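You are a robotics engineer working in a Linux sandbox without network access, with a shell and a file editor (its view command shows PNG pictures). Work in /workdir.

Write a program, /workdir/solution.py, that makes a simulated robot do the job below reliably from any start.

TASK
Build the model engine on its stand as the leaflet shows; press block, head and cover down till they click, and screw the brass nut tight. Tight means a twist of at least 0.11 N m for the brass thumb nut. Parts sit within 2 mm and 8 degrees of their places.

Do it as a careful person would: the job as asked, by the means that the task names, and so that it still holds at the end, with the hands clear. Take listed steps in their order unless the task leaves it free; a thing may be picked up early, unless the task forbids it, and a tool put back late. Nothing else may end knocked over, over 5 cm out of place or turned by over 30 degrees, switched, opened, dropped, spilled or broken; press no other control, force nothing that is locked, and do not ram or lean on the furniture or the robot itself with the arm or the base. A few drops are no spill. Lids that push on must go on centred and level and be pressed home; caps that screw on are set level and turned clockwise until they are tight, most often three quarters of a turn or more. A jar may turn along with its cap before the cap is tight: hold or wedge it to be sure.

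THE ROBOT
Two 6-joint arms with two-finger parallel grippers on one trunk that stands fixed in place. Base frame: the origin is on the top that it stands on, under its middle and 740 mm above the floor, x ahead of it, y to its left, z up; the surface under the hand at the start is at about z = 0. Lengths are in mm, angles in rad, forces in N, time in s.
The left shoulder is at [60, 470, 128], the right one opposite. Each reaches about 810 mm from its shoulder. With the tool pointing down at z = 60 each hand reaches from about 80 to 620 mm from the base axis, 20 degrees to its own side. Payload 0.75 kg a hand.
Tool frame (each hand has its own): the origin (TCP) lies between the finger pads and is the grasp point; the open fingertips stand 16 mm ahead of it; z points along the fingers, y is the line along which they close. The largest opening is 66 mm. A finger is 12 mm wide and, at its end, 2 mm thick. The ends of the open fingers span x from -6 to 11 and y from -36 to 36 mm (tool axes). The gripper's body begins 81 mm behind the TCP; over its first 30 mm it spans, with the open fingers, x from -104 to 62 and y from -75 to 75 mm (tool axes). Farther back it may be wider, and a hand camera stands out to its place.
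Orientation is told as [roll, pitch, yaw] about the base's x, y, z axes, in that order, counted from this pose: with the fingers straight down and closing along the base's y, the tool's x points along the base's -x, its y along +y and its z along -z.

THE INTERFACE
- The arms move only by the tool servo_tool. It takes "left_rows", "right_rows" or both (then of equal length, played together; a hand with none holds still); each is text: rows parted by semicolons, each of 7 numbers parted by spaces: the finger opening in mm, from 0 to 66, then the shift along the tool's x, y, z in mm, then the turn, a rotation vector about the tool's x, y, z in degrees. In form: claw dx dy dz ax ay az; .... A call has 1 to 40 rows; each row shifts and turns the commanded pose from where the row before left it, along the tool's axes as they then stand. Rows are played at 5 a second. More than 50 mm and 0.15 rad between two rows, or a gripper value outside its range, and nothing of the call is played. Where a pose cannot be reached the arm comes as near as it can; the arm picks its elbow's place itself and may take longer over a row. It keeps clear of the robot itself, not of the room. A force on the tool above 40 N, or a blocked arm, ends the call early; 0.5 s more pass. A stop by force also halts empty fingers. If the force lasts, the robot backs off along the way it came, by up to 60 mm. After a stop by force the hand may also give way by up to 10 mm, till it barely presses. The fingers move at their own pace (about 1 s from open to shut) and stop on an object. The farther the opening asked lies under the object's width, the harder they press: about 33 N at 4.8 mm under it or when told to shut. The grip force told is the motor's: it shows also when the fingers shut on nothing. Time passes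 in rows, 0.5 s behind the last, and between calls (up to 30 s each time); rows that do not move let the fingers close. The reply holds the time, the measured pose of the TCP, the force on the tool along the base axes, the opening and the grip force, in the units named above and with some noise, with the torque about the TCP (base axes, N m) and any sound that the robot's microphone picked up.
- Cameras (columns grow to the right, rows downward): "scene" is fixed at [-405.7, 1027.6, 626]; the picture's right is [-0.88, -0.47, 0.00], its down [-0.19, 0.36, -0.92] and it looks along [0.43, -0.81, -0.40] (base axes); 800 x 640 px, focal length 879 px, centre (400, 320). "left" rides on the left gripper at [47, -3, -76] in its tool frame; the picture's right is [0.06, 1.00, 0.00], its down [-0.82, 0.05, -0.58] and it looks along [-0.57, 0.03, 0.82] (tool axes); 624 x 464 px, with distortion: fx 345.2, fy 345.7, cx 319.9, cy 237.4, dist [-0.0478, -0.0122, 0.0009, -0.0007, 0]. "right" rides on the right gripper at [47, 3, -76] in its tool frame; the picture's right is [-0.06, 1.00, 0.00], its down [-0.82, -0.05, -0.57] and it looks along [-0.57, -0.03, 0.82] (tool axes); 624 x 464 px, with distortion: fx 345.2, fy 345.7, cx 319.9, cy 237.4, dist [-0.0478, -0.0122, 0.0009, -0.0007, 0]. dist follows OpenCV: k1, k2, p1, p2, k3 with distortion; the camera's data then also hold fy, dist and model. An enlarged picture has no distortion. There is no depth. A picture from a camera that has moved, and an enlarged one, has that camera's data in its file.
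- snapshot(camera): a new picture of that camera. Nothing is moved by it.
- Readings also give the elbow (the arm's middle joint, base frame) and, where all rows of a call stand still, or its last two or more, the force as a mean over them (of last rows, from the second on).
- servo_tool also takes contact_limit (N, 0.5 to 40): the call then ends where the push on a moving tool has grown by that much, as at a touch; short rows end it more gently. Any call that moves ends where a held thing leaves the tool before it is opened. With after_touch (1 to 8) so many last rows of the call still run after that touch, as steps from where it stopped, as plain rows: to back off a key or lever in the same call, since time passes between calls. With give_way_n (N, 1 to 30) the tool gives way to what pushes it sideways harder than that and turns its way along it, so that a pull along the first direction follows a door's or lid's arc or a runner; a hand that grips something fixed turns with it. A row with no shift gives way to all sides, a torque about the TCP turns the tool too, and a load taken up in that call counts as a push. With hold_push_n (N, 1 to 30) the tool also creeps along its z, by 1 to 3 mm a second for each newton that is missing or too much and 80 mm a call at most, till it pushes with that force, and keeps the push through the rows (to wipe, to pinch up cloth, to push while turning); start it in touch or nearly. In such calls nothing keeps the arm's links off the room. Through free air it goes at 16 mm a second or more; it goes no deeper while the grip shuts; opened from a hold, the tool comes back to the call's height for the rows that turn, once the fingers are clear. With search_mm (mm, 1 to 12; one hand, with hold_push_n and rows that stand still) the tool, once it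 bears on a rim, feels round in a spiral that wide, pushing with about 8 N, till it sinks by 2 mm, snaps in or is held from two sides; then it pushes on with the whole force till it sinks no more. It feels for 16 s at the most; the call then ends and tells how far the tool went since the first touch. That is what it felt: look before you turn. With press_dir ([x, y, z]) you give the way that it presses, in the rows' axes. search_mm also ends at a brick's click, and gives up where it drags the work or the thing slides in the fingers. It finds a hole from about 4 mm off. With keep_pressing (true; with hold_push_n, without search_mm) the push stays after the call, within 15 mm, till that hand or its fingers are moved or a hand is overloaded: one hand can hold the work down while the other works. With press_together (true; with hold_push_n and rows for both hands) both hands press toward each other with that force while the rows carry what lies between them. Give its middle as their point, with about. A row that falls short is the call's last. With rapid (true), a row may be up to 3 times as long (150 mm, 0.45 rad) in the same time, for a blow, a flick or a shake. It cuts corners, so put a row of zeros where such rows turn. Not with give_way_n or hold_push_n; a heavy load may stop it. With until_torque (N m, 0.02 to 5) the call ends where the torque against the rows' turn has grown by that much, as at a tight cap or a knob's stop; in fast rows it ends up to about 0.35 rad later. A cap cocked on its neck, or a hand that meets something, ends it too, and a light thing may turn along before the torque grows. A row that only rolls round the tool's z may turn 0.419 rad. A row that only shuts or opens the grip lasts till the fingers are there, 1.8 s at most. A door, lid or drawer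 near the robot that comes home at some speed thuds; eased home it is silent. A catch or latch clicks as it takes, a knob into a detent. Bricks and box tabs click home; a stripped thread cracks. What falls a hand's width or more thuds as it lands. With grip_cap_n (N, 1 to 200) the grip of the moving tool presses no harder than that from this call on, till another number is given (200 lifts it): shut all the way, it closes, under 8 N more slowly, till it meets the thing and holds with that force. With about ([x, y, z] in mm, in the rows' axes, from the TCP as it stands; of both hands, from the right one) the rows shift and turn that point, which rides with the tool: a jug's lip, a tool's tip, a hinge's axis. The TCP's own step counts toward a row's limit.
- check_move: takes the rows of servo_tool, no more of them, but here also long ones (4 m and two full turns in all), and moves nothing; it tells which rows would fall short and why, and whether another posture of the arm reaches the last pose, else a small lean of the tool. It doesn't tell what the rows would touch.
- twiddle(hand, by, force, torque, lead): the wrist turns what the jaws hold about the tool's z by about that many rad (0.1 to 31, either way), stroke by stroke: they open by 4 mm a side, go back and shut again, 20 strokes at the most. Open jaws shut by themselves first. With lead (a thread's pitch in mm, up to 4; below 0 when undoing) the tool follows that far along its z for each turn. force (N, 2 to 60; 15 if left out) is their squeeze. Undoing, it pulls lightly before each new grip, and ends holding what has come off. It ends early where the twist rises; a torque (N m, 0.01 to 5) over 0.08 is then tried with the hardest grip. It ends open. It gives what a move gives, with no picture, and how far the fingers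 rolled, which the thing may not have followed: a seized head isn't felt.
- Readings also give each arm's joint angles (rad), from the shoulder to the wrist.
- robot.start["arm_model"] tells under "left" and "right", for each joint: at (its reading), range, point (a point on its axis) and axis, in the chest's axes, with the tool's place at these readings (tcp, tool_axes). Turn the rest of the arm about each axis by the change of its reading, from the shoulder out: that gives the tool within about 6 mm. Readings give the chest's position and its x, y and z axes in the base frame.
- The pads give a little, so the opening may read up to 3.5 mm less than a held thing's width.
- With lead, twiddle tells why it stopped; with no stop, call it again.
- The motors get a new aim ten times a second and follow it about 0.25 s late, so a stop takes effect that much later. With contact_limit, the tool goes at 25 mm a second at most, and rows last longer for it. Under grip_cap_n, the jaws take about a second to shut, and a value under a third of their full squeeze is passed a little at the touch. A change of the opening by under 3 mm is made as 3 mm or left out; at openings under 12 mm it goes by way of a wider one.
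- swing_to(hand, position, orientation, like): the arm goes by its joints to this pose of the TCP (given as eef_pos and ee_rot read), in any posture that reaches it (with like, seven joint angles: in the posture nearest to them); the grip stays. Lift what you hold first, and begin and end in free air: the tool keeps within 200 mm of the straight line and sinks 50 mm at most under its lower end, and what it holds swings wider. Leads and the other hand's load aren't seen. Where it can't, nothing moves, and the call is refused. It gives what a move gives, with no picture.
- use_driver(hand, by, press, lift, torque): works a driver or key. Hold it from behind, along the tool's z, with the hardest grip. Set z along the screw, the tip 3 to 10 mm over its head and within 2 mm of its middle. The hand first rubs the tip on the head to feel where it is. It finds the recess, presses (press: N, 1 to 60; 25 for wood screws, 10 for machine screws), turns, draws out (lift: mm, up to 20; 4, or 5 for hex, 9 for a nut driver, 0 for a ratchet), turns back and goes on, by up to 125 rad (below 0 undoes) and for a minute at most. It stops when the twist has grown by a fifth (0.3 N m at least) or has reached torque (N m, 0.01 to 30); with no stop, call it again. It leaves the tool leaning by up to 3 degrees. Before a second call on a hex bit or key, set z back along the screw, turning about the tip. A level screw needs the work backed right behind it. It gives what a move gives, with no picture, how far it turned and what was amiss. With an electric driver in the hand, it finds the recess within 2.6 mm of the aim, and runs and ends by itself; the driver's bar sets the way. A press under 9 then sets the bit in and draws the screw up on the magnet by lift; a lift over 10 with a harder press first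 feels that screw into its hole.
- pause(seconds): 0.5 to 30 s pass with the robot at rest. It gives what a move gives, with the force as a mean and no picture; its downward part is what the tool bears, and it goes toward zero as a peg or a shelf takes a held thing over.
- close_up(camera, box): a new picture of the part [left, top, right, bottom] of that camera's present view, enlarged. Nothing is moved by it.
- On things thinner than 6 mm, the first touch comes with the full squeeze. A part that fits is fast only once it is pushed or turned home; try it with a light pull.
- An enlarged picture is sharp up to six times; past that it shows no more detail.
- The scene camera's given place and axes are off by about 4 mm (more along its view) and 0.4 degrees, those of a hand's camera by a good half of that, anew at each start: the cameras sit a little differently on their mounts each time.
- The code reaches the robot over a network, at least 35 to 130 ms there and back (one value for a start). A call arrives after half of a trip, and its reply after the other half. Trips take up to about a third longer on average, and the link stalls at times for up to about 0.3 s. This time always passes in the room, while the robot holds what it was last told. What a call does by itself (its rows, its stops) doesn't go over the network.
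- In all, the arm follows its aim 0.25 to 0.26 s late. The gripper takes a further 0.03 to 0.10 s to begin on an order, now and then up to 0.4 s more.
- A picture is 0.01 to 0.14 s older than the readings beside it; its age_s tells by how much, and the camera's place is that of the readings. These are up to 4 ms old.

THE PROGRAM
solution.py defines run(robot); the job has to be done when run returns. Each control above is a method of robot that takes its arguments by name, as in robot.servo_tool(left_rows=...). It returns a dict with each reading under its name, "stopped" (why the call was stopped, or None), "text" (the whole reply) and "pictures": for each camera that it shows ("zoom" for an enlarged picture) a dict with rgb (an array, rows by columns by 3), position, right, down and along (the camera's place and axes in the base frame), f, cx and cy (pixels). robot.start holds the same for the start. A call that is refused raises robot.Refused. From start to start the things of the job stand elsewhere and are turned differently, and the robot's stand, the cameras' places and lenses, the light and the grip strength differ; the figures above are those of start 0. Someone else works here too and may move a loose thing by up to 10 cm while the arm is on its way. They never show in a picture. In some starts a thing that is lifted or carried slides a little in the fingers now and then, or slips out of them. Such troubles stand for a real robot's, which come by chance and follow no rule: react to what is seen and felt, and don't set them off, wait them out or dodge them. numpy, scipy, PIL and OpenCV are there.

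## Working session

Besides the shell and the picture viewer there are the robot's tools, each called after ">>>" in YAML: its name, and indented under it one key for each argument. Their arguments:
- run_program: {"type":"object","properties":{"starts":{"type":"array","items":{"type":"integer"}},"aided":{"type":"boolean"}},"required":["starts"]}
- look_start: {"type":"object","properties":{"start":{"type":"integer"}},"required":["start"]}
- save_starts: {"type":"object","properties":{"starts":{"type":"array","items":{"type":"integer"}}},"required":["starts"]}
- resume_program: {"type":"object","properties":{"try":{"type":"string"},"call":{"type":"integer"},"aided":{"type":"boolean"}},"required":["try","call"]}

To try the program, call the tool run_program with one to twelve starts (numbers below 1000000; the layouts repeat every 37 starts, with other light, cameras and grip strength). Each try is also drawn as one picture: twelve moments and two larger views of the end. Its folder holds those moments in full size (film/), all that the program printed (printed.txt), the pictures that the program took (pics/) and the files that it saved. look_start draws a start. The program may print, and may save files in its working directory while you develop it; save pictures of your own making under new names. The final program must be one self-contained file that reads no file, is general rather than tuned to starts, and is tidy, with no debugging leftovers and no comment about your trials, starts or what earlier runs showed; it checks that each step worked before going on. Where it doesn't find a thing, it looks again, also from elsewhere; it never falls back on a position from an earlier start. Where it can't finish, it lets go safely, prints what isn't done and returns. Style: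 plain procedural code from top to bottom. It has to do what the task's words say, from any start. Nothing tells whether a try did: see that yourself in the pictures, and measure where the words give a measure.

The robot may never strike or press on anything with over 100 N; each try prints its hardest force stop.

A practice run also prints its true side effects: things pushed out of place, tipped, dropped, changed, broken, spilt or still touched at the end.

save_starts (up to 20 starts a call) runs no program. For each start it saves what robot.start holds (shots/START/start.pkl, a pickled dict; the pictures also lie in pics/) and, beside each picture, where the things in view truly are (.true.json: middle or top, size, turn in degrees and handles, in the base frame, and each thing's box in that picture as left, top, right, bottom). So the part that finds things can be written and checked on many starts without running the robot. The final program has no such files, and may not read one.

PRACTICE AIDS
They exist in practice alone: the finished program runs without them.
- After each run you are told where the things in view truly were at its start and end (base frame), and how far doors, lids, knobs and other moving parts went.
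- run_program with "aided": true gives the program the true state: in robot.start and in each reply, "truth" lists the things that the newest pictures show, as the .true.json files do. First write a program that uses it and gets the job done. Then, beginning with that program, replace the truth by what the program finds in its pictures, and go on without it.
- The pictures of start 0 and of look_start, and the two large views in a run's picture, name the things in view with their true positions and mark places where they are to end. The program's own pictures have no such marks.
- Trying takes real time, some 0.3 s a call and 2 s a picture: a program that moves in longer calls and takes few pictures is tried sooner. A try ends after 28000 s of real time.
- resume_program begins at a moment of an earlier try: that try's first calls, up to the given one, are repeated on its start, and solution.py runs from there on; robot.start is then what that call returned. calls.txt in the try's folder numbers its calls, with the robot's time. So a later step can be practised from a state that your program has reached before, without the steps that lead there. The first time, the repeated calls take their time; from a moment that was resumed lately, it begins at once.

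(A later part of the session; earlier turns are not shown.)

```bash
cd /workdir && cat src/50_see.py && cat src/75_look.py
```

```text
# ---------------------------------------------------------------------------------------------------------------------
# Looking: colours, and finding the hand's true pose from the mat
# ---------------------------------------------------------------------------------------------------------------------

MAT_COLOUR = np.array([66, 96, 78])
FINGER_EDGES = [((6.53, -0.47, 14.77), (-1.59, -0.43, 14.31)), ((8.5, 2.22, 14.94), (19.32, 17.37, -24.1)),
                ((-1.39, -0.25, 12.69), (-17.6, 3.78, -37.67))]


def mount_camera(arm):
    """Finds how the camera sits on the hand, from the open fingers in its picture."""
    view = arm.eye = make_view(arm.robot.snapshot(camera=arm.hand)["pictures"][arm.hand])
    told = inv(read_pose(arm.reply, arm.hand)) @ view.T
    marks = np.vstack([line(*(np.array(ends) + Y * 33) * (1, s, 1), step=2)[0][1] for ends in FINGER_EDGES for s in SIDES])
    fits = [fit(lambda T: [(moved(view, T), marks)], told @ shift(*guess), spread(1.4, 0.003), -1)
            for guess in itertools.product((-3, 0, 3), (-3, 0, 3), (-4, 0, 4))]
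    view.T = max(fits, key=lambda found: found.support - norm(offset(told, found.T)) ** 2 / 40).T


def moved(record, T):
    return Record(**{**vars(record), "T": T})


def mask_fingers(view, width):
    """Clears view.free where the fingers show. The view is posed in the tool's frame."""
    free = np.ones(view.rgb.shape[:2], np.uint8)
    for s in SIDES:
        corners = np.vstack([finger_corners(width, back) for back in range(0, 81, 10)]) * (1, s, 1)
        outline = cv2.convexHull(project(view, corners).astype(np.int32))
        cv2.fillConvexPoly(free, outline, 0)
        cv2.polylines(free, [outline], True, 0, int(view.focal[0] / 60))
    view.free = free.astype(np.float32)
    return view


def hues(rgb):
    """Each pixel's log ratios of red and of blue to green, and its brightness."""
    logs = np.log(rgb + 2)
    return logs[..., 0] - logs[..., 1], logs[..., 2] - logs[..., 1], rgb.max(-1)


def colour_view(view):
    """Tells each pixel's paint, and where the bare mat shows."""
    red, blue, light = hues(cv2.GaussianBlur(view.rgb, (0, 0), 0.7))
    pale = (abs(red - 0.025) < 0.115) & (abs(blue + 0.03) < 0.13)
    rules = [(PLAIN, view.free < 1),
             (BLUE, (blue > 0.12) & (red < -0.1) & (light > 25)),
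             (RED, (red > 0.8) & (blue > -0.3) & (light > 25)),
             (DARK, (light < 25) | (pale & (light < 65))),
             (GREY, pale),
             (GREEN, (abs(red + 0.37) < 0.16) & (abs(blue + 0.2) < 0.14)),
             (WOOD, (abs(red - 0.17) < 0.09) & (abs(blue + 0.34) < 0.14) & (light > 80)),
             (ORANGE, (red > 0.45) & (blue < -0.3)),
             (YELLOW, (blue < -1.2 - 4 * np.maximum(red - 0.2, 0))),
             (BRASS, (blue < -0.56) & (red > -0.05)),
             (BROWN, (red > 0.14) & (light > 35))]
    view.paints = np.select([where for _, where in rules], [paint for paint, _ in rules], PLAIN).astype(np.uint8)
    view.depth = np.full(view.free.shape, 1500, np.float32)
    brush = np.ones((3 + 2 * int(view.focal[0] / 300),) * 2)
    view.mat = cv2.erode(cv2.morphologyEx(np.float32(view.paints == GREEN), cv2.MORPH_CLOSE, brush), np.ones((3, 3)))


def picture(arm, target=None, radius=None):
    """A view from the hand's camera, enlarged round the target if one is given, with the colours evened out."""
    T = tool_pose(arm) @ arm.eye.T
    if target is None:
        view = make_view(arm.robot.snapshot(camera=arm.hand)["pictures"][arm.hand])
    else:
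        size = np.array(arm.eye.rgb.shape[1::-1])
        half = size * np.clip(radius * arm.eye.focal[0] / norm(target - T[:3, 3]) / size[1], 0.1, 0.48)
        middle = np.clip(project(moved(arm.eye, T), target), half, size - half)
        corners = [int(number) for number in (*middle - half, *middle + half)]
        view = make_view(arm.robot.close_up(camera=arm.hand, box=corners)["pictures"]["zoom"])
    view = moved(mask_fingers(moved(view, arm.eye.T), arm.width), T)
    view.screens = body(arm.other)
    red, blue, light = hues(view.rgb)
    green = (abs(red + 0.38) < 0.16) & (abs(blue + 0.22) < 0.2) & (light > 40) & (view.free > 0)
    if target is None and green.mean() > 0.05:
        arm.gain = MAT_COLOUR / np.median(view.rgb[green], axis=0)
    view.rgb = view.rgb * np.float32(arm.gain)
    colour_view(view)
    return view


def outline_fit(view, doubt):
    """A first, rough pose of the camera, at which the green pixels lie on the mat and the wooden ones off it."""
    green, wood = (cv2.morphologyEx((view.paints == paint) * view.free, cv2.MORPH_OPEN, np.ones((3, 3)))
                   for paint in (GREEN, WOOD))
    if green.mean() < 0.02:
        return view.T, doubt
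    cv2.fillConvexPoly(wood, cv2.convexHull(cv2.findNonZero(green)), 0)
    pixels = DICE.permutation(cv2.findNonZero(green + wood)[:, 0])[:15000]
    sides = (green - wood)[pixels[:, 1], pixels[:, 0]]
    rays, root = sight(view, pixels) @ view.T[:3, :3], np.linalg.cholesky(doubt)

    def outside(motion):
        T = nudge(view.T, root @ motion)
        ways = rays @ T[:3, :3].T
        return (abs(T[:2, 3] + ways[:, :2] * T[2, 3] / np.maximum(-ways[:, 2:], 0.05)) - MAT).max(1)

    motion = np.zeros(6)
    for scale in 30, 4:
        motion = least_squares(lambda m: np.r_[np.arctan(np.maximum(sides * outside(m) + 1, 0) / scale), 2 * m], motion,
                               ftol=1e-4, max_nfev=40).x
    rim = abs(outside(motion)) < 5
    J = np.array([outside(motion + 1e-5 * way) - outside(motion) for way in np.eye(6)])[:, rim] / 1e-5
    return nudge(view.T, root @ motion), root @ inv(np.eye(6) + J @ J.T / max(rim.sum(), 1) / 0.7 ** 2) @ root.T


def locate(arm, *views):
    """Finds the tool's true pose from the mat and the engine in the views, and learns the arm's errors from it."""
    kept = np.ones(len(arm.error))
    kept[DRIFT] = 0.96 * np.exp(-norm(arm.q - arm.last_seen) / 1.5)
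    arm.error, arm.last_seen = arm.error * kept, arm.q
    arm.doubt = arm.doubt * np.outer(kept, kept) + ERROR_DOUBT * (1 - kept ** 2)
    here = tool_pose(arm)
    H = offset(here, tool_pose(arm, error=arm.error + 1e-5 * np.eye(len(kept)))).T / 1e-5
    doubt = H @ arm.doubt @ H.T
    fixed = [thing for thing in arm.things if thing.landmark]
    loose = others(arm.things, *fixed)

    def observe(T):
        return [(moved(view, T), marks_in(moved(view, T), fixed, loose)) for view in views]

    T = here @ arm.eye.T
    lever = np.eye(6)
    lever[:3, 3:] = np.cross(T[:3, 3] - here[:3, 3], np.eye(3))
    H, doubt = lever @ H, lever @ doubt @ lever.T
    lost = np.trace(doubt[3:, 3:]) > 0.012 ** 2
    start, window = outline_fit(moved(views[0], T), doubt) if lost else (T, doubt)
    for widening, starts in (1, 160 if lost else 24), (6, 200):
        found = fit(observe, start, widening * window, -1, starts)
        surprise = offset(T, found.T)
        good = found.support > 30 and found.share > 0.47 and surprise @ inv(doubt + spread(0.7, 0.003)) @ surprise < 60
        if good:
            break
    if good and lost:
        cells = [shift(*MAT / (16, 7.5) * cell, 0) @ found.T for cell in itertools.product((-1, 0, 1), repeat=2)]
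        second, found = sorted((fit(observe, cell, doubt / 100, -1, 0) for cell in cells), key=lambda one: one.support)[-2:]
        good = found.support > second.support + 12
    dbg('locate', arm.hand, good, '%.2f %d' % (found.share, found.support), lost, offset(here, found.T @ inv(arm.eye.T)) * MR, '%.1f' % np.sqrt(surprise @ inv(doubt) @ surprise), widening)
    if good:
        gain = arm.doubt @ H.T @ inv(doubt)
        for _ in range(4):
            arm.error = arm.error + gain @ offset(tool_pose(arm) @ arm.eye.T, found.T)
        arm.doubt = arm.doubt - gain @ (doubt - found.doubt) @ gain.T + ERROR_DOUBT * (surprise[3:] @ surprise[3:])
    for view in views:
        view.T = tool_pose(arm) @ arm.eye.T
    if arm.held:
        arm.held.T = tool_pose(arm) @ arm.hold
    return good


def leaning(heading, tilt):
    """The tool's orientation, fingers down but for the tilt and closing level."""
    return rot(np.multiply.outer(heading, Z)) @ rot(np.multiply.outer(tilt, Y)) @ DOWN


def outlooks(arm, targets, reach, lowest, tilts=(-0.5, 1.0)):
    """Postures, drawn at random, from which the camera sees a target from that far."""
    R = leaning(DICE.uniform(-np.pi, np.pi, len(targets)), DICE.uniform(*tilts, len(targets)))
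    T = pose(R, targets - R @ arm.eye.T[:3, 3] - R @ [-0.33, 0, 0.94] * reach)
    q = posture(arm, T)
    q = q[(leeway(arm, q) > 0.05) & (T[:, 2, 3] > lowest)]
    return q[clearance(arm, q) > 25]


def rows_to(arm, q):
    return np.maximum(strides(forward(arm, np.stack([arm.q + 0 * q, q])))[0], abs(q - arm.q).max(-1) / 0.13)


def survey(arms, spots, count, reach):
    """Takes so many views, each from where it adds most to what the others show of the spots."""
    views, seen = [], []
    for arm in np.repeat(arms, count // len(arms)):
        q = outlooks(arm, spots[DICE.integers(len(spots), size=1500)], reach, 0.7 * reach)[:400]
        if not len(q):
            continue
        eyes = tool_pose(arm, q) @ arm.eye.T
        rays = spots - eyes[:, None, :3, 3]
        blank = moved(mask_fingers(arm.eye, arm.claw), np.eye(4))
        worth = sample(blank.free, project(blank, apply(inv(eyes), spots))) * np.minimum(reach / norm(rays, axis=-1), 1) ** 2
        for shown, ways in seen:
            worth *= 1 - shown * (0.6 + 0.4 * np.exp(-(angle(unit(rays), ways) / 0.3) ** 2))
        travel(arm, q[np.argmax(worth.sum(1) / (40 + rows_to(arm, q)))])
        view = picture(arm)
        if locate(arm, view):
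            views.append(view)
            rays = spots - view.T[:3, 3]
            shown = sample(view.free, project(view, spots)) * ~hidden(spots, view.T[:3, 3], arm.things)
            seen.append((shown * np.minimum(1.1 * reach / norm(rays, axis=1), 1) ** 2, unit(rays)))
    return views


# ---------------------------------------------------------------------------------------------------------------------
# Keeping track of where everything is. A landmark is a thing whose pose is settled; a seat, a pose on the sump.
# ---------------------------------------------------------------------------------------------------------------------

STEPS = [("crank", ALONG), ("block", FLAT), *[("piston", shift(x, 0, 42)) for x in BORES], ("head", shift(0, 0, 66)),
         *[("cam", shift(0, y, 99) @ ALONG) for y in (14, -14)], ("cover", shift(0, 0, 90)),
         *[("boot", shift(x, 0, 120.4)) for x in BORES], ("cleaner", shift(0, 58, 103)), ("nut", shift(0, 58, 116.5))]
NEARBY = np.array([(-490, -330), (490, 270)])
IN_REACH = np.array([(-720, -330), (720, 370)])


def make_thing(kind, T, landmark=False, seat=None):
    return Record(kind=kind, T=T, landmark=landmark, seat=seat, astray=False, turned=0.0)


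def centre(thing):
    return point(thing.T, SHAPES[thing.kind].middle)


def loose(things, kind=None):
    return [thing for thing in things if thing.kind in HEARTS and thing.seat is None and kind in (None, thing.kind)]


def engine(things):
    """The stand and the parts that are home on it."""
    return [thing for thing in things if thing.landmark and thing.seat is not None]


def on_engine(things, seat):
    return engine(things)[0].T @ seat


def seated(things, kind, seat):
    """The part that has been put on this seat, if there is one."""
    return next((thing for thing in things if thing.kind == kind and np.array_equal(thing.seat, seat)), None)


def track_engine(things, views):
    """Finds anew where the engine stands, for it may slide on the mat. Tells whether it was made out."""
    parts = engine(things)

    def observe(T):
        shown = [moved(part, T @ part.seat) for part in parts]
        return [(view, marks_in(view, shown, others(things, *parts))) for view in views]

    for reach in 2, 12:
        found = fit(observe, parts[0].T, spread((reach, reach, 0.01), (1e-5, 1e-5, reach / 150)))
        dbg('engine %.2f %d' % (found.share, found.support), offset(SUMP, found.T)[[0, 1, 5]] * [1, 1, 1000])
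        if found.share > 0.45 and found.support > 50:
            for part in parts:
                part.T = found.T @ part.seat
            return True
    return False


def note_strays(things, views):
    """Marks the loose parts that the views do not show where they were."""
    for thing in loose(things):
        if likeness(thing.kind, thing.T[None], views)[0][0] < -0.15:
            clear = [without(view, others(things, thing)) for view in views]
            thing.astray = likeness(thing.kind, thing.T[None], clear)[0][0] < -0.15
            dbg('stray?', thing.kind, thing.T[:3, 3], thing.astray)


def take_stock(things, views, low, high):
    """Strikes out the strays, and finds the missing parts between the two corners."""
    note_strays(things, views)
    things[:] = [thing for thing in things if not thing.astray]
    views = [without(view, things) for view in views]
    atop = apply(on_engine(things, FLAT), DICE.uniform((-75, -35, 0), (75, 85, 135), (8000, 3)))
    places = np.vstack([DICE.uniform((*low, -6), (*high, 55), (150000, 3)), atop])
    room = gaps(places[:, None], np.zeros(1), things, 60.0).min(0)
    places = places[(room > 2) & (room < 56)]
    for kind in HEARTS if views else ():
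        wanted, untried = sum(step[0] == kind for step in STEPS), places
        for _ in range(wanted + 2):
            if sum(thing.kind == kind for thing in things) < wanted:
                found = find(kind, views, things, sightings(kind, views, things, untried))
                dbg('stock', kind, found.T[:3, 3], np.array([found.worth, found.match, found.share]))
                if found.share > 0.3 and found.worth > (0.05 if found.share > 0.5 else 0.1):
                    things.append(make_thing(kind, found.T))
                    views = [without(view, things[-1:]) for view in views]
                elif kind == "piston":
                    untried = untried[norm(untried - found.T[:3, 3], axis=1) > 20]


def floor_spots(things, low, high):
    spots = DICE.uniform((*low, 5), (*high, 5), (400, 3))
    return spots[~hidden(spots, np.array([0, -60, 500]), [one for one in things if one.kind not in HEARTS])]


def search(arms, near=None):
    """Looks for the parts anew: round one place, or all over the table."""
    things = arms[0].things
    if near is None:
        spots = np.vstack([floor_spots(things, *IN_REACH), floor_spots(things, -MAT - 40, MAT + 40)[:200]])
        take_stock(things, survey(arms, spots, 20, 320), *IN_REACH)
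    else:
        corners = np.clip(near[:2] + [[-150], [150]], *IN_REACH)
        lookers = arms if abs(near[0]) < 110 else [arms[int(near[0] > 0)]]
        take_stock(things, survey(lookers, floor_spots(things, *corners), 6, 300), *corners)


def set_up(robot):
    """Gives the two arms. They share one list of things, in which the fixed ones stand at a guess."""
    things = [make_thing("robot", ROUGH_BASE), make_thing("leaflet", shift(0, 175, TABLE)), make_thing("room", FLAT),
              make_thing("mat", FLAT, True), make_thing("plinth", SUMP, True, FLAT), make_thing("sump", SUMP, True, FLAT)]
    arms = [make_arm(robot, hand, things) for hand in ("left", "right")]
    for arm, other in zip(arms, arms[::-1]):
        arm.other = other
        mount_camera(arm)
    return arms


def get_bearings(arms):
    """Finds the mat, the leaflet, the stand and the parts. Tells whether the mat and the stand were to be seen."""
    trunk, leaflet, *_ = things = arms[0].things
    inner = floor_spots(things, -MAT - 40, MAT + 40)
    views = survey(arms, inner, 4, 400)
    trunk.T = shift(*np.mean([arm.error[:3] for arm in arms], 0)) @ ROUGH_BASE
    views += survey(arms[::-1], np.vstack([inner, floor_spots(things, *NEARBY)]), 10, 340)
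    if len(views) < 6:
        return False
    find_leaflet(leaflet, views)
    if not track_engine(things, views):
        return False
    take_stock(things, views, *NEARBY)
    return True


def mat_in_view(arm, q):
    """How well the camera would see the mat from each posture, 1 at best."""
    eyes = tool_pose(arm, q) @ arm.eye.T
    rays = sight(moved(arm.eye, np.eye(4)), np.mgrid[30:624:80, 20:150:60].T) @ np.swapaxes(eyes[:, :3, :3], 1, 2)
    ground = eyes[:, None, :2, 3] + rays[..., :2] * eyes[:, None, 2:3, 3] / np.maximum(-rays[..., 2:], 0.01)
    return np.minimum(2 * (abs(ground) < MAT).all(-1).mean(1), 1)


def prospects(arm, q, thing, screens):
    """How good a look at the part each posture gives, and the way from the part to the camera."""
    skin = apply(thing.T, SHAPES[thing.kind].skin[:30, :3])
    eyes = (tool_pose(arm, q) @ arm.eye.T)[:, :3, 3]
    shown = np.array([1 - hidden(skin, eye, screens).mean() for eye in eyes])
    return 2 * shown / (shown.max() + 0.01) + mat_in_view(arm, q) - rows_to(arm, q) / 60, unit(eyes - centre(thing))


def look_at(arm, thing):
    """A wide and an enlarged view of the part from where the hand is, once the hand's true pose is known."""
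    wide = picture(arm)
    located = locate(arm, wide)
    close = picture(arm, centre(thing), 1.15 * SHAPES[thing.kind].radius + 10)
    return Record(located=located, wide=wide, close=without(close, others(arm.things, thing)))


def look_round(arm, thing):
    """Enlarged views of the part from two sides. The wide ones serve to check on all the rest."""
    looks = []
    for _ in range(2):
        q = outlooks(arm, np.tile(centre(thing), (600, 1)), 190 + SHAPES[thing.kind].radius, 90)[:60]
        if not len(q):
            raise Setback(f"the {arm.hand} camera cannot get at the {thing.kind}")
        worth, ways = prospects(arm, q, thing, others(arm.things, thing))
        worth += sum(np.minimum(angle(ways, unit(look.wide.T[:3, 3] - centre(thing))), 0.9) for look in looks)
        if thing.kind == "cover" and not looks:
            worth += 3 * np.minimum(abs(ways @ thing.T[:3, 0]), 0.65)  # Only its ends tell which way round it is.
        travel(arm, q[np.argmax(worth + np.minimum(angle(ways, Z), 0.7))])
        looks.append(look_at(arm, thing))
    wide = [look.wide for look in looks if look.located]
    note_strays(others(arm.things, thing), wide)
    if thing.seat is not None:
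        track_engine(arm.things, wide)
    return [look.close for look in looks]


def examine(arms, thing):
    """Finds a loose part anew, from close by."""
    thing.astray, things = True, others(arms[0].things, thing)
    views = look_round(arms[int(centre(thing)[0] > 0)], thing)
    places = DICE.normal(point(thing.T, Z * HEARTS[thing.kind][1]), 12, (4000, 3))
    found = find(thing.kind, views, things, [thing.T, *sightings(thing.kind, views, things, places)])
    dbg('examine', thing.kind, np.array([found.match, found.share, found.support, found.T[2, 2]]), found.T[:3, 3], offset(thing.T, found.T)[:3])
    show('ex', views, moved(thing, found.T))
    if found.match < (0.05 if found.support > 200 else 0.15) or found.share < max(0.33, 0.55 - found.match / 2):
        raise Setback(f"the {thing.kind} is not where it was")
    thing.T, thing.astray = found.T, False
    if thing.kind in ("block", "cover"):
        thing.T = right_way_round(thing, dowel_signs if thing.kind == "block" else notch_signs, views, things)


def refit(thing, guesses, pivot, doubt, views, things):
    """Fits the part to the edges in the views from each guess at its pose, turning it about the pivot (its own frame)."""
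    heart, screens = shift(*pivot), others(things, thing)

    def observe(T):
        return [(view, marks_in(view, [moved(thing, T @ inv(heart))], screens)) for view in views]

    for _ in range(2 if thing.kind == "cam" else 1):  # A camshaft may have rolled, and its lobes with it.
        found = max((fit(observe, T @ heart, doubt, starts=48) for T in guesses), key=lambda one: one.support * one.share)
        found.T = found.T @ inv(heart)
        guesses = lookalikes(thing.kind, found.T)
    dbg('refit', thing.kind, len(views), '%.2f %d' % (found.share, found.support), offset(thing.T @ heart, found.T @ heart) * MR)
    show('fit', views, moved(thing, found.T))
    return found
```

```bash
cd /workdir && cat src/60_find.py && cat src/90_job.py
```

```text
# ---------------------------------------------------------------------------------------------------------------------
# Finding parts
# ---------------------------------------------------------------------------------------------------------------------

# How much a pixel's colour (columns, PLAIN to DARK) speaks for a paint (rows, PLAIN to STEEL).
LIKES = np.array([[0, 0, 0, 0, 0, 0, 0, 0, 0, 0, 0]] * 4 + [
    [0, -4, -4, -4, 4, -4, -4, -4, -1, -2, 2],
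    [0, -4, -4, 1, -4, 4, 2, -4, -4, 0, 1],
    [0, -4, -3, 2, -4, 2, 4, -4, 0, 0, 0],
    [0, -4, -3, -1, -4, -4, -4, 4, 3, -2, -2],
    [0, -3, -2, 0, -4, -4, 0, 3, 4, 0, 0],
    [0, -4, -3, -1, -4, -4, -2, -2, -1, 4, 2],
    [0, -3, -4, 0, -4, -4, -4, -4, -2, 2, 4],
    [0, -3, -3, -1, -2, -2, -2, -2, -1, 4, 3]]) / 4

# For each part: its main paint, and the middle of its main body.
HEARTS = dict(block=(BLUE, 33), cover=(RED, 14), head=(GREY, 12), crank=(DARK, 0), cleaner=(GREY, 0), cam=(BRASS, 72),
              piston=(GREY, 12), nut=(BRASS, 2), boot=(YELLOW, 5))
# The colours of the things that are plain enough for other parts to be made out against them.
BACKDROPS = dict(mat=[], plinth=[BROWN, RED, ORANGE], block=[BLUE], cover=[BROWN, RED, ORANGE])
BEARINGS = unit(DICE.normal(size=(400, 3)))


def showing(form):
    """For each bearing: the area that each skin point shows, and whether its halo point lies beside the outline."""
    if not hasattr(form, "shows"):
        P, normals, areas = form.skin[:500, :3], form.skin[:500, 3:6], form.skin[:500, 6]
        form.halo = P + normals * (3 + form.radius / 12)
        form.shows = np.maximum(BEARINGS @ normals.T, 0) * areas * [
            pierce(form.solids, P + 0.3 * normals, P + 500 * way, -0.2).min(0) == 1 for way in BEARINGS]
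        form.beside = np.array([pierce(form.solids, form.halo - 500 * way, form.halo + 500 * way, 2).min(0) == 1
                                for way in BEARINGS])
    return form


def paints_at(view, P):
    """The colours seen at these points; PLAIN where they are out of sight."""
    x, y = np.moveaxis(np.rint(project(view, P)).astype(int), -1, 0)
    height, width = view.paints.shape
    index = (y * width + x) * ((x >= 0) & (x < width) & (y >= 0) & (y < height))
    return view.paints.ravel()[index] * (index > 0) * ((P - view.T[:3, 3]) @ view.T[:3, 2] < view.depth.ravel()[index])


def without(view, things):
    """The view with the things' depth noted. Backdrops count as bare mat in it, and the other things are blanked."""
    height, width = view.paints.shape
    eye, rays = view.T[:3, 3], 1500 * sight(view, np.mgrid[1:width:3, 1:height:3].T)
    view, things = moved(view, view.T), [thing for thing in [*things, *view.screens] if thing.kind != "room"]
    depths = []
    for thing in things:
        share = open_share(eye + rays, eye, [thing], 0 if thing.kind == "mat" else 2)
        depth = np.where(share < 1, share * (rays @ view.T[:3, 2]), np.inf).reshape(-1, (width + 1) // 3)
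        depths.append(cv2.resize(np.float32(depth), (width, height), interpolation=cv2.INTER_NEAREST))
        view.depth = np.minimum(view.depth, depths[-1] + 2)
    for thing, depth in zip(things, depths):
        own = np.isin(view.paints, BACKDROPS.get(thing.kind, range(BROWN, STEEL))) & (depth < view.depth + 8)
        view.paints = np.where(own, GREEN if thing.kind in BACKDROPS else PLAIN, view.paints)
    return view


def likeness(kind, poses, views, count=500):
    """How well each pose accounts for the colours in the views, 1 at best; and how much of the part shows at all."""
    form = showing(SHAPES[kind])
    P, halo = apply(poses, form.skin[:count, :3]), apply(poses, form.halo[:count])
    normals, paints = form.skin[:count, 3:6], form.skin[:count, 7].astype(int)
    liked, shown = np.zeros((2, len(poses)))
    for view in views:
        way = unit(view.T[:3, 3] - poses[:, :3, 3])
        sharpness = np.minimum(1.2 * view.focal[0] / norm(view.T[:3, 3] - poses[:, :3, 3], axis=1), 1.5) ** 3
        bearing = np.einsum("ni,nij->nj", way, poses[:, :3, :3])
        nearest = np.argmax(bearing @ BEARINGS.T, 1)
        mirrors_ground = (paints == STEEL) & (2 * (bearing @ normals.T) * (poses[:, 2, :3] @ normals.T) < way[:, 2:])
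        areas = form.shows[nearest, :count] * np.where(mirrors_ground, 0.1, 1) * sharpness[:, None]
        beside = form.beside[nearest, :count]
        seen, around = np.zeros((2, *areas.shape), int)
        seen[areas > 0], around[beside] = paints_at(view, P[areas > 0]), paints_at(view, halo[beside])
        spill = np.sum(LIKES[HEARTS[kind][0], around] > 0.4, 1) / (beside.sum(1) + 1)
        liked += np.sum(areas * LIKES[paints, seen], 1) - 0.7 * spill * np.sum(areas * (seen > 0), 1)
        shown += np.sum(areas * (seen > 0), 1)
    buried = P[..., 2] + 2 < np.where((abs(P[..., 0]) < MAT[0]) & (abs(P[..., 1]) < MAT[1]), 0, TABLE)
    return liked / (shown + form.shows[:, :count].sum(1).mean()) - buried.mean(1), shown


def part_gaps(kind, poses, things, count=300):
    """For each thing and each pose, the gap between it and the part."""
    skin = apply(poses, SHAPES[kind].skin[:count, :3])
    return gaps(skin, np.zeros(skin.shape[1]), things)


BOXES = ("block", "head", "cover")


def restings(kind, places):
    """Poses, drawn at random, in which the part might rest with its heart near one of the places."""
    count = len(places)
    R = rot(DICE.normal(0, 0.1, (count, 3))) @ rot(DICE.uniform(0, 2 * np.pi, (count, 1)) * Z)
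    rolls = DICE.choice([1] if kind in ("crank", "cam") else [0, 0, 0, 0.5, 1, 1, 2, 3], (count, 1))
    return pose(R @ rot(rolls * np.pi / 2 * X), places) @ shift(0, 0, -HEARTS[kind][1])


def lookalikes(kind, T):
    """The pose, and those that might be taken for it."""
    heart = shift(0, 0, HEARTS[kind][1])
    if kind in BOXES:
        turns = [turn(Z * np.pi * j) @ turn(X * np.pi * k / 2) for j in (0, 1) for k in range(0, 4, 2 - (kind == "block"))]
    elif kind == "cam":
        turns = [turn(Z * np.pi * k / 5) for k in range(10)]
    elif kind == "cleaner":
        turns = [turn(X * np.pi * (T[2, 2] < 0))]
    else:
        turns = [np.eye(4), turn(X * np.pi)]
    poses = T @ heart @ np.array(turns) @ inv(heart)
    if kind == "crank":
        poses = np.vstack([poses @ shift(0, 0, along) for along in (0, -4.5, 4.5, -14, 14)])
    if kind in ("piston", "boot"):
        axes = np.array([Z, -Z, *[rot(Z * k * np.pi / 7) @ unit(X + k % 2 * Z) for k in range(14)]])
        poses = np.vstack([poses[:1], pose(swing(Z, axes), point(T, heart[:3, 3])) @ inv(heart)])
    return poses


def colour_fit(kind, T, views, doubt, rounds):
    heart = shift(0, 0, HEARTS[kind][1])
    return climb(lambda at: likeness(kind, at @ inv(heart), views, 160)[0], T @ heart, doubt, rounds, 54) @ inv(heart)


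def refine(kind, poses, views, things):
    """Improves the poses by their colours and the better ones by their edges, and gives the best."""
    radius = SHAPES[kind].radius
    doubt = spread(1.5 + radius / 30, min(0.3, 6 / radius))
    views = sorted(views, key=lambda view: -likeness(kind, poses, [view], 60)[1].sum() * view.focal[0]
                   / norm(view.T[:3, 3] - poses[0, :3, 3]))[:5]
    poses = np.array([*poses, *[colour_fit(kind, T, views, doubt, 4) for T in poses]])
    matches = likeness(kind, poses, views)[0]
    results = [fit_thing(kind, T, views, doubt / 2, things, 32) for T in poses[matches >= matches.max() - 0.15]]
    for found in results:
        found.match = max(likeness(kind, found.T[None], views)[0][0], 0)
        afloat = max(part_gaps(kind, found.T[None], things).min(), 0)
        found.worth = found.match * found.share / (1 + (afloat / 6) ** 2)
    return max(results, key=lambda found: found.worth * found.support)


def votes(views, places, paint):
    seen = np.array([paints_at(view, places) for view in views])
    return LIKES[paint, seen].sum(0) / (np.sum(seen > 0, 0) + 1)


def sightings(kind, views, things, places):
    """Poses near any of the places at which the colours suggest a part of this kind."""
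    paint, heart, radius = HEARTS[kind][0], Z * HEARTS[kind][1], SHAPES[kind].radius
    places = places[votes(views, places, paint) > 0.4]
    circle = rot(np.arange(12)[:, None] * np.pi / 6 * Z) @ X * (radius + 8)
    places = places[votes(views, places[:, None] + circle, paint).clip(0).mean(1) < 0.25]
    if not len(places):
        return []
    _, cell, crowd = np.unique(places[:, :2] // 20, axis=0, return_inverse=True, return_counts=True)
    odds = votes(views, places, paint) ** 3 / (crowd[cell] + 3)
    poses = restings(kind, DICE.normal(DICE.choice(places, 8000, p=odds / odds.sum()), 2 + 3 * (kind == "piston")))
    poses = poses[np.argsort(-likeness(kind, poses, views, 50)[0])[:600]]
    solid = [thing for thing in things if thing.kind != "mat"]
    scores = likeness(kind, poses, views, 200)[0] * (part_gaps(kind, poses, solid, 40).min(0) > -8)
    seeds = []
    while len(seeds) < 6 and scores.max() > 0.05:
        T = poses[scores.argmax()]
        scores[norm(point(poses, heart) - point(T, heart), axis=1) < min(radius, 25)] = 0
        seeds.append(colour_fit(kind, T, views, spread(3 if kind == "cam" else radius / 7, min(0.3, 10 / radius)), 7))
    return seeds


def find(kind, views, things, seeds):
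    """The likeliest pose of the part that any of the seeds leads to."""
    if not seeds:
        return Record(T=np.eye(4), worth=0.0, match=0.0, share=0.0, support=0.0)
    scores = likeness(kind, np.array(seeds), views)[0]
    best = max((refine(kind, T[None], views, things) for T in np.array(seeds)[scores >= scores.max() - 0.2]),
               key=lambda found: found.worth)
    for _ in range(3):
        before, best = best, refine(kind, lookalikes(kind, best.T), views, things)
        if best.worth < 1.15 * before.worth:
            break
    return best


def notch_signs(view, T, things):
    """How much the view speaks for a pose of the cover: its notches are less red than the wall between them."""
    eye, P = view.T[:3, 3], apply(T, [(66, s * y, z) for y in (14, 4) for s in SIDES for z in (6, 9, 12)])
    pixels, facing = project(view, P), unit(eye - P[0]) @ T[:3, 0]
    notch, wall = (sample(view.rgb, pixels) @ (1, -1, 0)).reshape(2, -1).mean(1)
    if facing > 0.2 and wall > 5 and sample(view.free, pixels).all() and not hidden(P, eye, things).any():
        return facing * np.clip(0.7 - notch / wall, -0.3, 0.3)
    return 0.0


def dowel_signs(view, T, things):
    """How much the view speaks for a pose of the block: its dowels and its brass plugs are not blue."""
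    eye, P = view.T[:3, 3], apply(T, [*[(s * 61, -19, 69) for s in SIDES], *[(x, -27.6, 44.6) for x in BORES]])
    pixels, facing = project(view, P), np.sum(unit(eye - P) @ T[:3, :3] * [Z, Z, -Y, -Y, -Y, -Y], 1)
    red, _, blue = sample(view.rgb, pixels).T
    shown = (facing > 0.25) * sample(view.free, pixels) * ~hidden(P, eye, things)
    return shown @ np.clip(0.3 - (blue - red) / (blue + red + 1), -0.15, 0.15) / 4


def right_way_round(thing, signs, views, things):
    """The part's pose, turned about if the signs speak for that."""
    poses = thing.T @ turn(np.pi * Z * [[0], [1]])
    odds = [sum(signs(view, T, things) for view in views) for T in poses]
    dbg('way round', np.array(odds))
    if np.ptp(odds) < 0.03:
        raise Setback(f"it is not clear which way round the {thing.kind} lies")
    return poses[np.argmax(odds)]


def find_leaflet(leaflet, views):
    guesses = [shift(x, 0, 0) @ leaflet.T for x in range(-75, 76, 15)]
    fits = [fit_thing("leaflet", T, views, spread((7, 6, 0.3), (0.002, 0.002, 0.025))) for T in guesses]
    leaflet.T = max(fits, key=lambda found: found.support * found.share).T


# ---------------------------------------------------------------------------------------------------------------------
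# The job
# ---------------------------------------------------------------------------------------------------------------------

def height_over(thing, goal):
    """How far over the goal the part is: infinitely far, if it is not in line with it."""
    miss = centre(thing) - centre(moved(thing, goal))
    dbg('inspect', miss, 'tilt %.3f' % angle(thing.T[:3, 2], goal[:3, 2]))
    return miss[2] if norm(miss[:2]) < 3 and angle(thing.T[:3, 2], goal[:3, 2]) < 0.14 else np.inf


def gauge(arms, thing):
    """Looks how the part sits, and tells how far over its seat it is."""
    arm = min(arms, key=lambda one: norm(tool_pose(one)[:3, 3] - centre(thing)))
    views = look_round(arm, thing)
    goal, middle = on_engine(arm.things, thing.seat), SHAPES[thing.kind].middle
    feet = apply(goal, FITS[thing.kind].feet)
    tilt = np.cross(feet[-1] - feet[0], Z) / (norm(feet[-1] - feet[0]) ** 2 + 1)
    heights = {pair for h in range(0, FITS[thing.kind].entry + 1, 5) for pair in [(h, h), (0, h), (h, 0)][:2 * len(feet) - 1]}
    guesses = [nudge(goal, np.r_[Z * (a + b) / 2, tilt * (b - a)]) for a, b in heights]
    found = refit(thing, guesses, middle, spread((0.8, 0.8, 2), 1 / SHAPES[thing.kind].radius), views, arm.things)
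    thing.T = found.T
    return height_over(thing, goal) if found.share > 0.35 else np.inf


def inspect(arms, thing):
    """The same, with a second look if the first does not show the part in line with its seat."""
    height = gauge(arms, thing)
    return height if height < np.inf else gauge(arms, thing)


def drive_home(arms, thing):
    """Checks a part that has been put on the engine, and presses it home as need be. The nut need only sit on its thread."""
    height = inspect(arms, thing)
    if thing.kind in BOXES:
        home = height < 5.5 and (press(arms, thing) or height < 0.6)
    else:
        for _ in range(2):
            if 1.4 < height < np.inf and thing.kind in TOPS:
                press(arms, thing)
                height = inspect(arms, thing)
        home = height <= (8 if thing.kind == "nut" else 1.4)
    if not home:
        thing.seat = None
        raise Setback(f"the {thing.kind} is not home")
    thing.T, thing.landmark = on_engine(arms[0].things, thing.seat), True


def bring(arms, kind, seat):
    """Puts the handiest part of this kind on the seat, or does what brings that one move nearer."""
    things = arms[0].things
    goal = on_engine(things, seat)
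    if not loose(things, kind):
        search(arms)
    choice = [one for one in loose(things, kind) if centre(one)[2] > 65] or loose(things, kind)
    if not choice:
        raise Setback(f"no loose {kind} is to be seen")
    thing = choice[0] if len(choice) == 1 else min(choice, key=lambda one: plan(arms, one, goal).cost)
    examine(arms, thing)
    if any(one.astray for one in things):
        return
    height = abs(height_over(thing, goal))
    if height <= 1.4:
        thing.seat = seat
        return
    if kind == "block" and abs(thing.T[2, 1]) > 0.8:
        return set_aside(hook_block(arms, thing))
    way = plan(arms, thing, goal)
    if way.cost > 12:
        way = plan(arms, thing, goal, clear_places(thing, things, FITS[kind].rests, 12))
    dbg('PLAN', kind, '%.1f' % way.cost, way.arm.hand, way.width, way.take[:3, 2], way.rest is None or way.rest[:3, 2:].T.ravel())
    if way.cost > 80:
        thing.seat = seat if height < FITS[kind].entry else None  # What is stuck in its seat may yet be pressed home.
        raise Setback(f"the fingers cannot get at the {kind}")
    pick(thing, way)
    if way.rest is not None:
        return put(way.arm, way.rest)
    try:
        put(way.arm, shift(0, 0, FITS[kind].drop) @ goal, FITS[kind].entry - FITS[kind].drop, fussy=True)
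    except Setback:
        clear_hands(arms)
        look_round(way.arm, engine(things)[-1])  # The engine may have been pushed about.
        raise
    thing.seat = seat


def clear_hands(arms):
    for arm in arms:
        if arm.held:
            set_aside(arm)
        elif arm.claw < 66:
            let_go(arm)


def fit_part(arms, kind, seat):
    """Does what is next for one step of the leaflet, and tells whether that step is done."""
    things = arms[0].things
    for stray in [thing for thing in things if thing.astray]:
        things[:] = others(things, stray)
        search(arms, centre(stray))
    thing = seated(things, kind, seat)
    if not thing:
        bring(arms, kind, seat)
    elif not thing.landmark:
        drive_home(arms, thing)
    return bool(thing)


def tighten(arms):
    """Screws the nut on, and tells whether it is tight and all the way down."""
    nut = next(part for part in engine(arms[0].things) if part.kind == "nut")
    tight = screw(arms, nut)
    clear_hands(arms)
    return tight and not 2 < inspect(arms, nut) < np.inf


def withdraw(arms):
    for arm in arms:
        park(arm)
    return True


def persist(tries, work, arms, *details):
    """Goes at a piece of work with empty hands till it tells that it is done, so many times at most."""
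    for _ in range(tries):
        try:
            clear_hands(arms)
            if work(arms, *details):
                return True
        except (Setback, arms[0].robot.Refused) as setback:
            print("Setback:", setback)
            dbg('SETBACK', setback)
    return False


def assemble(arms):
    """Works through the leaflet's steps in their order, and tells whether all are done."""
    return all(persist(14, fit_part, arms, *step) for step in STEPS)


def check_boots(arms):
    """The boots sit loosely, so each is looked at once more, and put back if it has been shaken out."""
    for part in engine(arms[0].things):
        if part.kind == "boot":
            part.landmark = False
            persist(1, fit_part, arms, part.kind, part.seat)
    assemble(arms)


def finish(arms):
    """Takes both hands clear. A part for which no better place is found is set down where it is."""
    if not persist(3, withdraw, arms):
        for arm in [one for one in arms if one.held]:
            with contextlib.suppress(Setback, arm.robot.Refused):
                set_down(arm)
        persist(2, withdraw, arms)


def run(robot):
    arms = set_up(robot)
    if not persist(4, get_bearings, arms):
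        print("Nothing is built: the mat with the stand is not to be seen.")
        return
    tight = False
    if assemble(arms):
        tight = persist(4, tighten, arms)
        check_boots(arms)
    finish(arms)
    missing = [kind for kind, seat in STEPS if not seated(engine(arms[0].things), kind, seat)]
    print("Not fitted: " + ", ".join(missing) if missing else "All parts are fitted.")
    print("The nut is tight." if tight else "The nut is not tight.")
```

```bash
cd /workdir && cat src/70_plan.py | head -60; cat runs/065_start214/printed.txt; cat runs/065_start209/printed.txt; ls runs/065_start214/pics | tail -20; cat b.sh; cat final.py
```

```text
# ---------------------------------------------------------------------------------------------------------------------
# Choosing a grip that suits both where a part lies and where it is to go
# ---------------------------------------------------------------------------------------------------------------------

FLAT, ALONG = np.eye(4), turn(Y * np.pi / 2)


def grips(spot, width, leans, cost=0.0, headings=(0,)):
    """Tool poses with the pads at a spot of the part, leaning from its axis by any angle between the two (degrees).

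    What is thin may also be taken with the very tips.
    """
    angles = np.radians(np.linspace(*leans, 1 + round((leans[1] - leans[0]) / 11)))
    turns = [leaning(heading, lean) for heading in headings for lean in np.unique([angles, -angles])]
    return [Record(tool=pose(R, spot - R @ (PAD + Z * back)), width=width, cost=cost + back / 2)
            for R in turns for back in ((0, 2.5) if width < 20 else (0,))]


def box_grips(places, height):
    return [grip for x in places for grip in grips((x, 0, height), 54, (0, 44), abs(x) / 20, (0, np.pi))]


def shaft_grips(width, balance, places):
    return [grip for z in places for grip in grips((0, 0, z), width, (57, 123), abs(z - balance) / 10)]


GRIPS = dict(
    crank=shaft_grips(27, -12, (-34.5, -21.5, -6.5, 6.5, 21.5)),
    block=box_grips((-35, 0, 35), 52),
    piston=grips((0, 0, 17), 23, (0, 77)) + grips((0, 0, 11), 23, (90, 170)) + grips((0, 0, -17), 10, (90, 180), 2),
    head=box_grips((-33, 33), 14),
    cam=grips((0, 0, 0), 10, (90, 90), -2) + grips((0, 0, 28), 10, (90, 90), -2) + shaft_grips(11, 14, (-14, 14, 42)),
    cover=box_grips((-35, 0, 35), 17),
    boot=grips((0, 0, 6), 14, (0, 77)) + grips((0, 0, 3), 14, (90, 170)) + grips((0, 0, -9.5), 8, (90, 180), 3),
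    cleaner=grips((0, 0, 1.5), 50, (0, 110)),
    nut=grips((0, 0, 2.5), 26, (0, 99)) + grips((0, 0, -0.5), 26, (110, 176)))

# squeeze: the hardest grip (N) that a part is given; shafts are brittle, and the air cleaner is paper.
# entry: how high over its seat it first meets the engine. drop: how high over its seat it is let go.
# feet: its points that have to find their places. rests: how it may be set down on the mat.
PINS = [(-61, -19, 0), (61, -19, 0)]
FITS = dict(
    crank=Record(squeeze=12, entry=14, drop=0, feet=[(0, 0, -61), (0, 0, 61)], rests=[ALONG]),
    block=Record(squeeze=200, entry=10, drop=0, feet=PINS, rests=[FLAT]),
    piston=Record(squeeze=20, entry=23, drop=17, feet=[(0, 0, 1)], rests=[ALONG]),
    head=Record(squeeze=200, entry=10, drop=0, feet=PINS, rests=[FLAT]),
    cam=Record(squeeze=12, entry=12, drop=0, feet=[(0, 0, -55), (0, 0, 55)], rests=[ALONG]),
    cover=Record(squeeze=200, entry=16, drop=0, feet=PINS, rests=[FLAT]),
    boot=Record(squeeze=14, entry=11, drop=0, feet=[(0, 0, -12)], rests=[ALONG]),
    cleaner=Record(squeeze=6, entry=28, drop=1, feet=[(0, 0, -7)], rests=[FLAT]),
    nut=Record(squeeze=6, entry=15, drop=11, feet=[(0, 0, -6)], rests=[FLAT, ALONG]))


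def spins(kind, T):
    """The poses that come to the same thing for this part. For a round one, the first has its y axis level."""
    if kind in BOXES:
        return T[None]
    level = pose(rot(Z * np.arctan2(T[1, 2], T[0, 2])) @ rot(Y * angle(T[:3, 2], Z)), T[:3, 3])
    return level @ turn(np.arange(32)[:, None] * np.pi / 16 * Z)

The block has clicked home.
The head has clicked home.
Setback: the cam has moved
Setback: the cam has moved
Setback: the cam has moved
Setback: the cam is not where it was
Setback: the cam has moved
Setback: the cam has moved
Setback: the cam has moved
Setback: the cam is not where it was
Setback: the cam is not where it was
Setback: the cam is not where it was
Setback: the cam is not where it was
Setback: the cam is not where it was
Not fitted: cam, cam, cover, boot, boot, boot, boot, cleaner, nut
The nut is not tight.
The block has clicked home.
The head has clicked home.
The cover has clicked home.
Setback: the nut is not home
Setback: the nut is not where it was
Setback: the nut is not where it was
Setback: the nut is not where it was
Setback: the nut is not where it was
Setback: the nut is not where it was
Setback: the nut is not where it was
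Setback: the nut is not where it was
Setback: the nut is not where it was
Setback: the nut is not where it was
Setback: the nut has moved
Setback: the nut is not where it was
Setback: the nut is not where it was
Not fitted: nut
The nut is not tight.
707_right.json
707_right.png
709_right.json
709_right.png
711_right.json
711_right.png
713_right.json
713_right.png
715_right.json
715_right.png
717_right.json
717_right.png
720_right.json
720_right.png
721_zoom.json
721_zoom.png
723_right.json
723_right.png
724_zoom.json
724_zoom.png
#!/bin/bash
# b.sh [until kind] [resume run/stateN]
cd /workdir; ./build.sh x_log.py x_try.py; echo "UNTIL='$1'; RESUME='/workdir/runs/$2.pkl'" >> solution.py
"""solution.py = src without the logging lines."""
import ast,glob,re,builtins
s=''.join(open(f).read().rstrip('\n')+'\n\n\n' for f in sorted(glob.glob('/workdir/src/*.py'))).rstrip('\n')+'\n'
s=''.join(l for l in s.splitlines(True) if not re.match(r'\s+(dbg|show)\(',l))
tree=ast.parse(s)
open('/workdir/solution.py','w').write(s)
top={n.name for n in tree.body if isinstance(n,(ast.FunctionDef,ast.ClassDef))}|{x.id for n in tree.body if isinstance(n,ast.Assign) for t in n.targets for x in ast.walk(t) if isinstance(x,ast.Name)}|{(a.asname or a.name) for n in tree.body if isinstance(n,(ast.Import,ast.ImportFrom)) for a in n.names}
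loads={x.id for x in ast.walk(tree) if isinstance(x,ast.Name) and isinstance(x.ctx,ast.Load)}
print('unused top:',top-loads)
for f in tree.body:
    if isinstance(f,ast.FunctionDef):
        st={x.id for x in ast.walk(f) if isinstance(x,ast.Name) and isinstance(x.ctx,ast.Store)}|{x.arg for x in ast.walk(f) if isinstance(x,ast.arg)}|{x.name for x in ast.walk(f) if isinstance(x,(ast.FunctionDef,ast.ExceptHandler)) and x is not f and x.name}
        ld={x.id for x in ast.walk(f) if isinstance(x,ast.Name) and isinstance(x.ctx,ast.Load)}
        if st-ld-{'_'}: print('unused in',f.name,st-ld-{'_'})
        if ld-st-top-set(dir(builtins)): print('undefined in',f.name,ld-st-top-set(dir(builtins)))
print(len(s.splitlines()),'lines; long:',[(i+1,len(l)) for i,l in enumerate(s.splitlines()) if len(l)>128])
```

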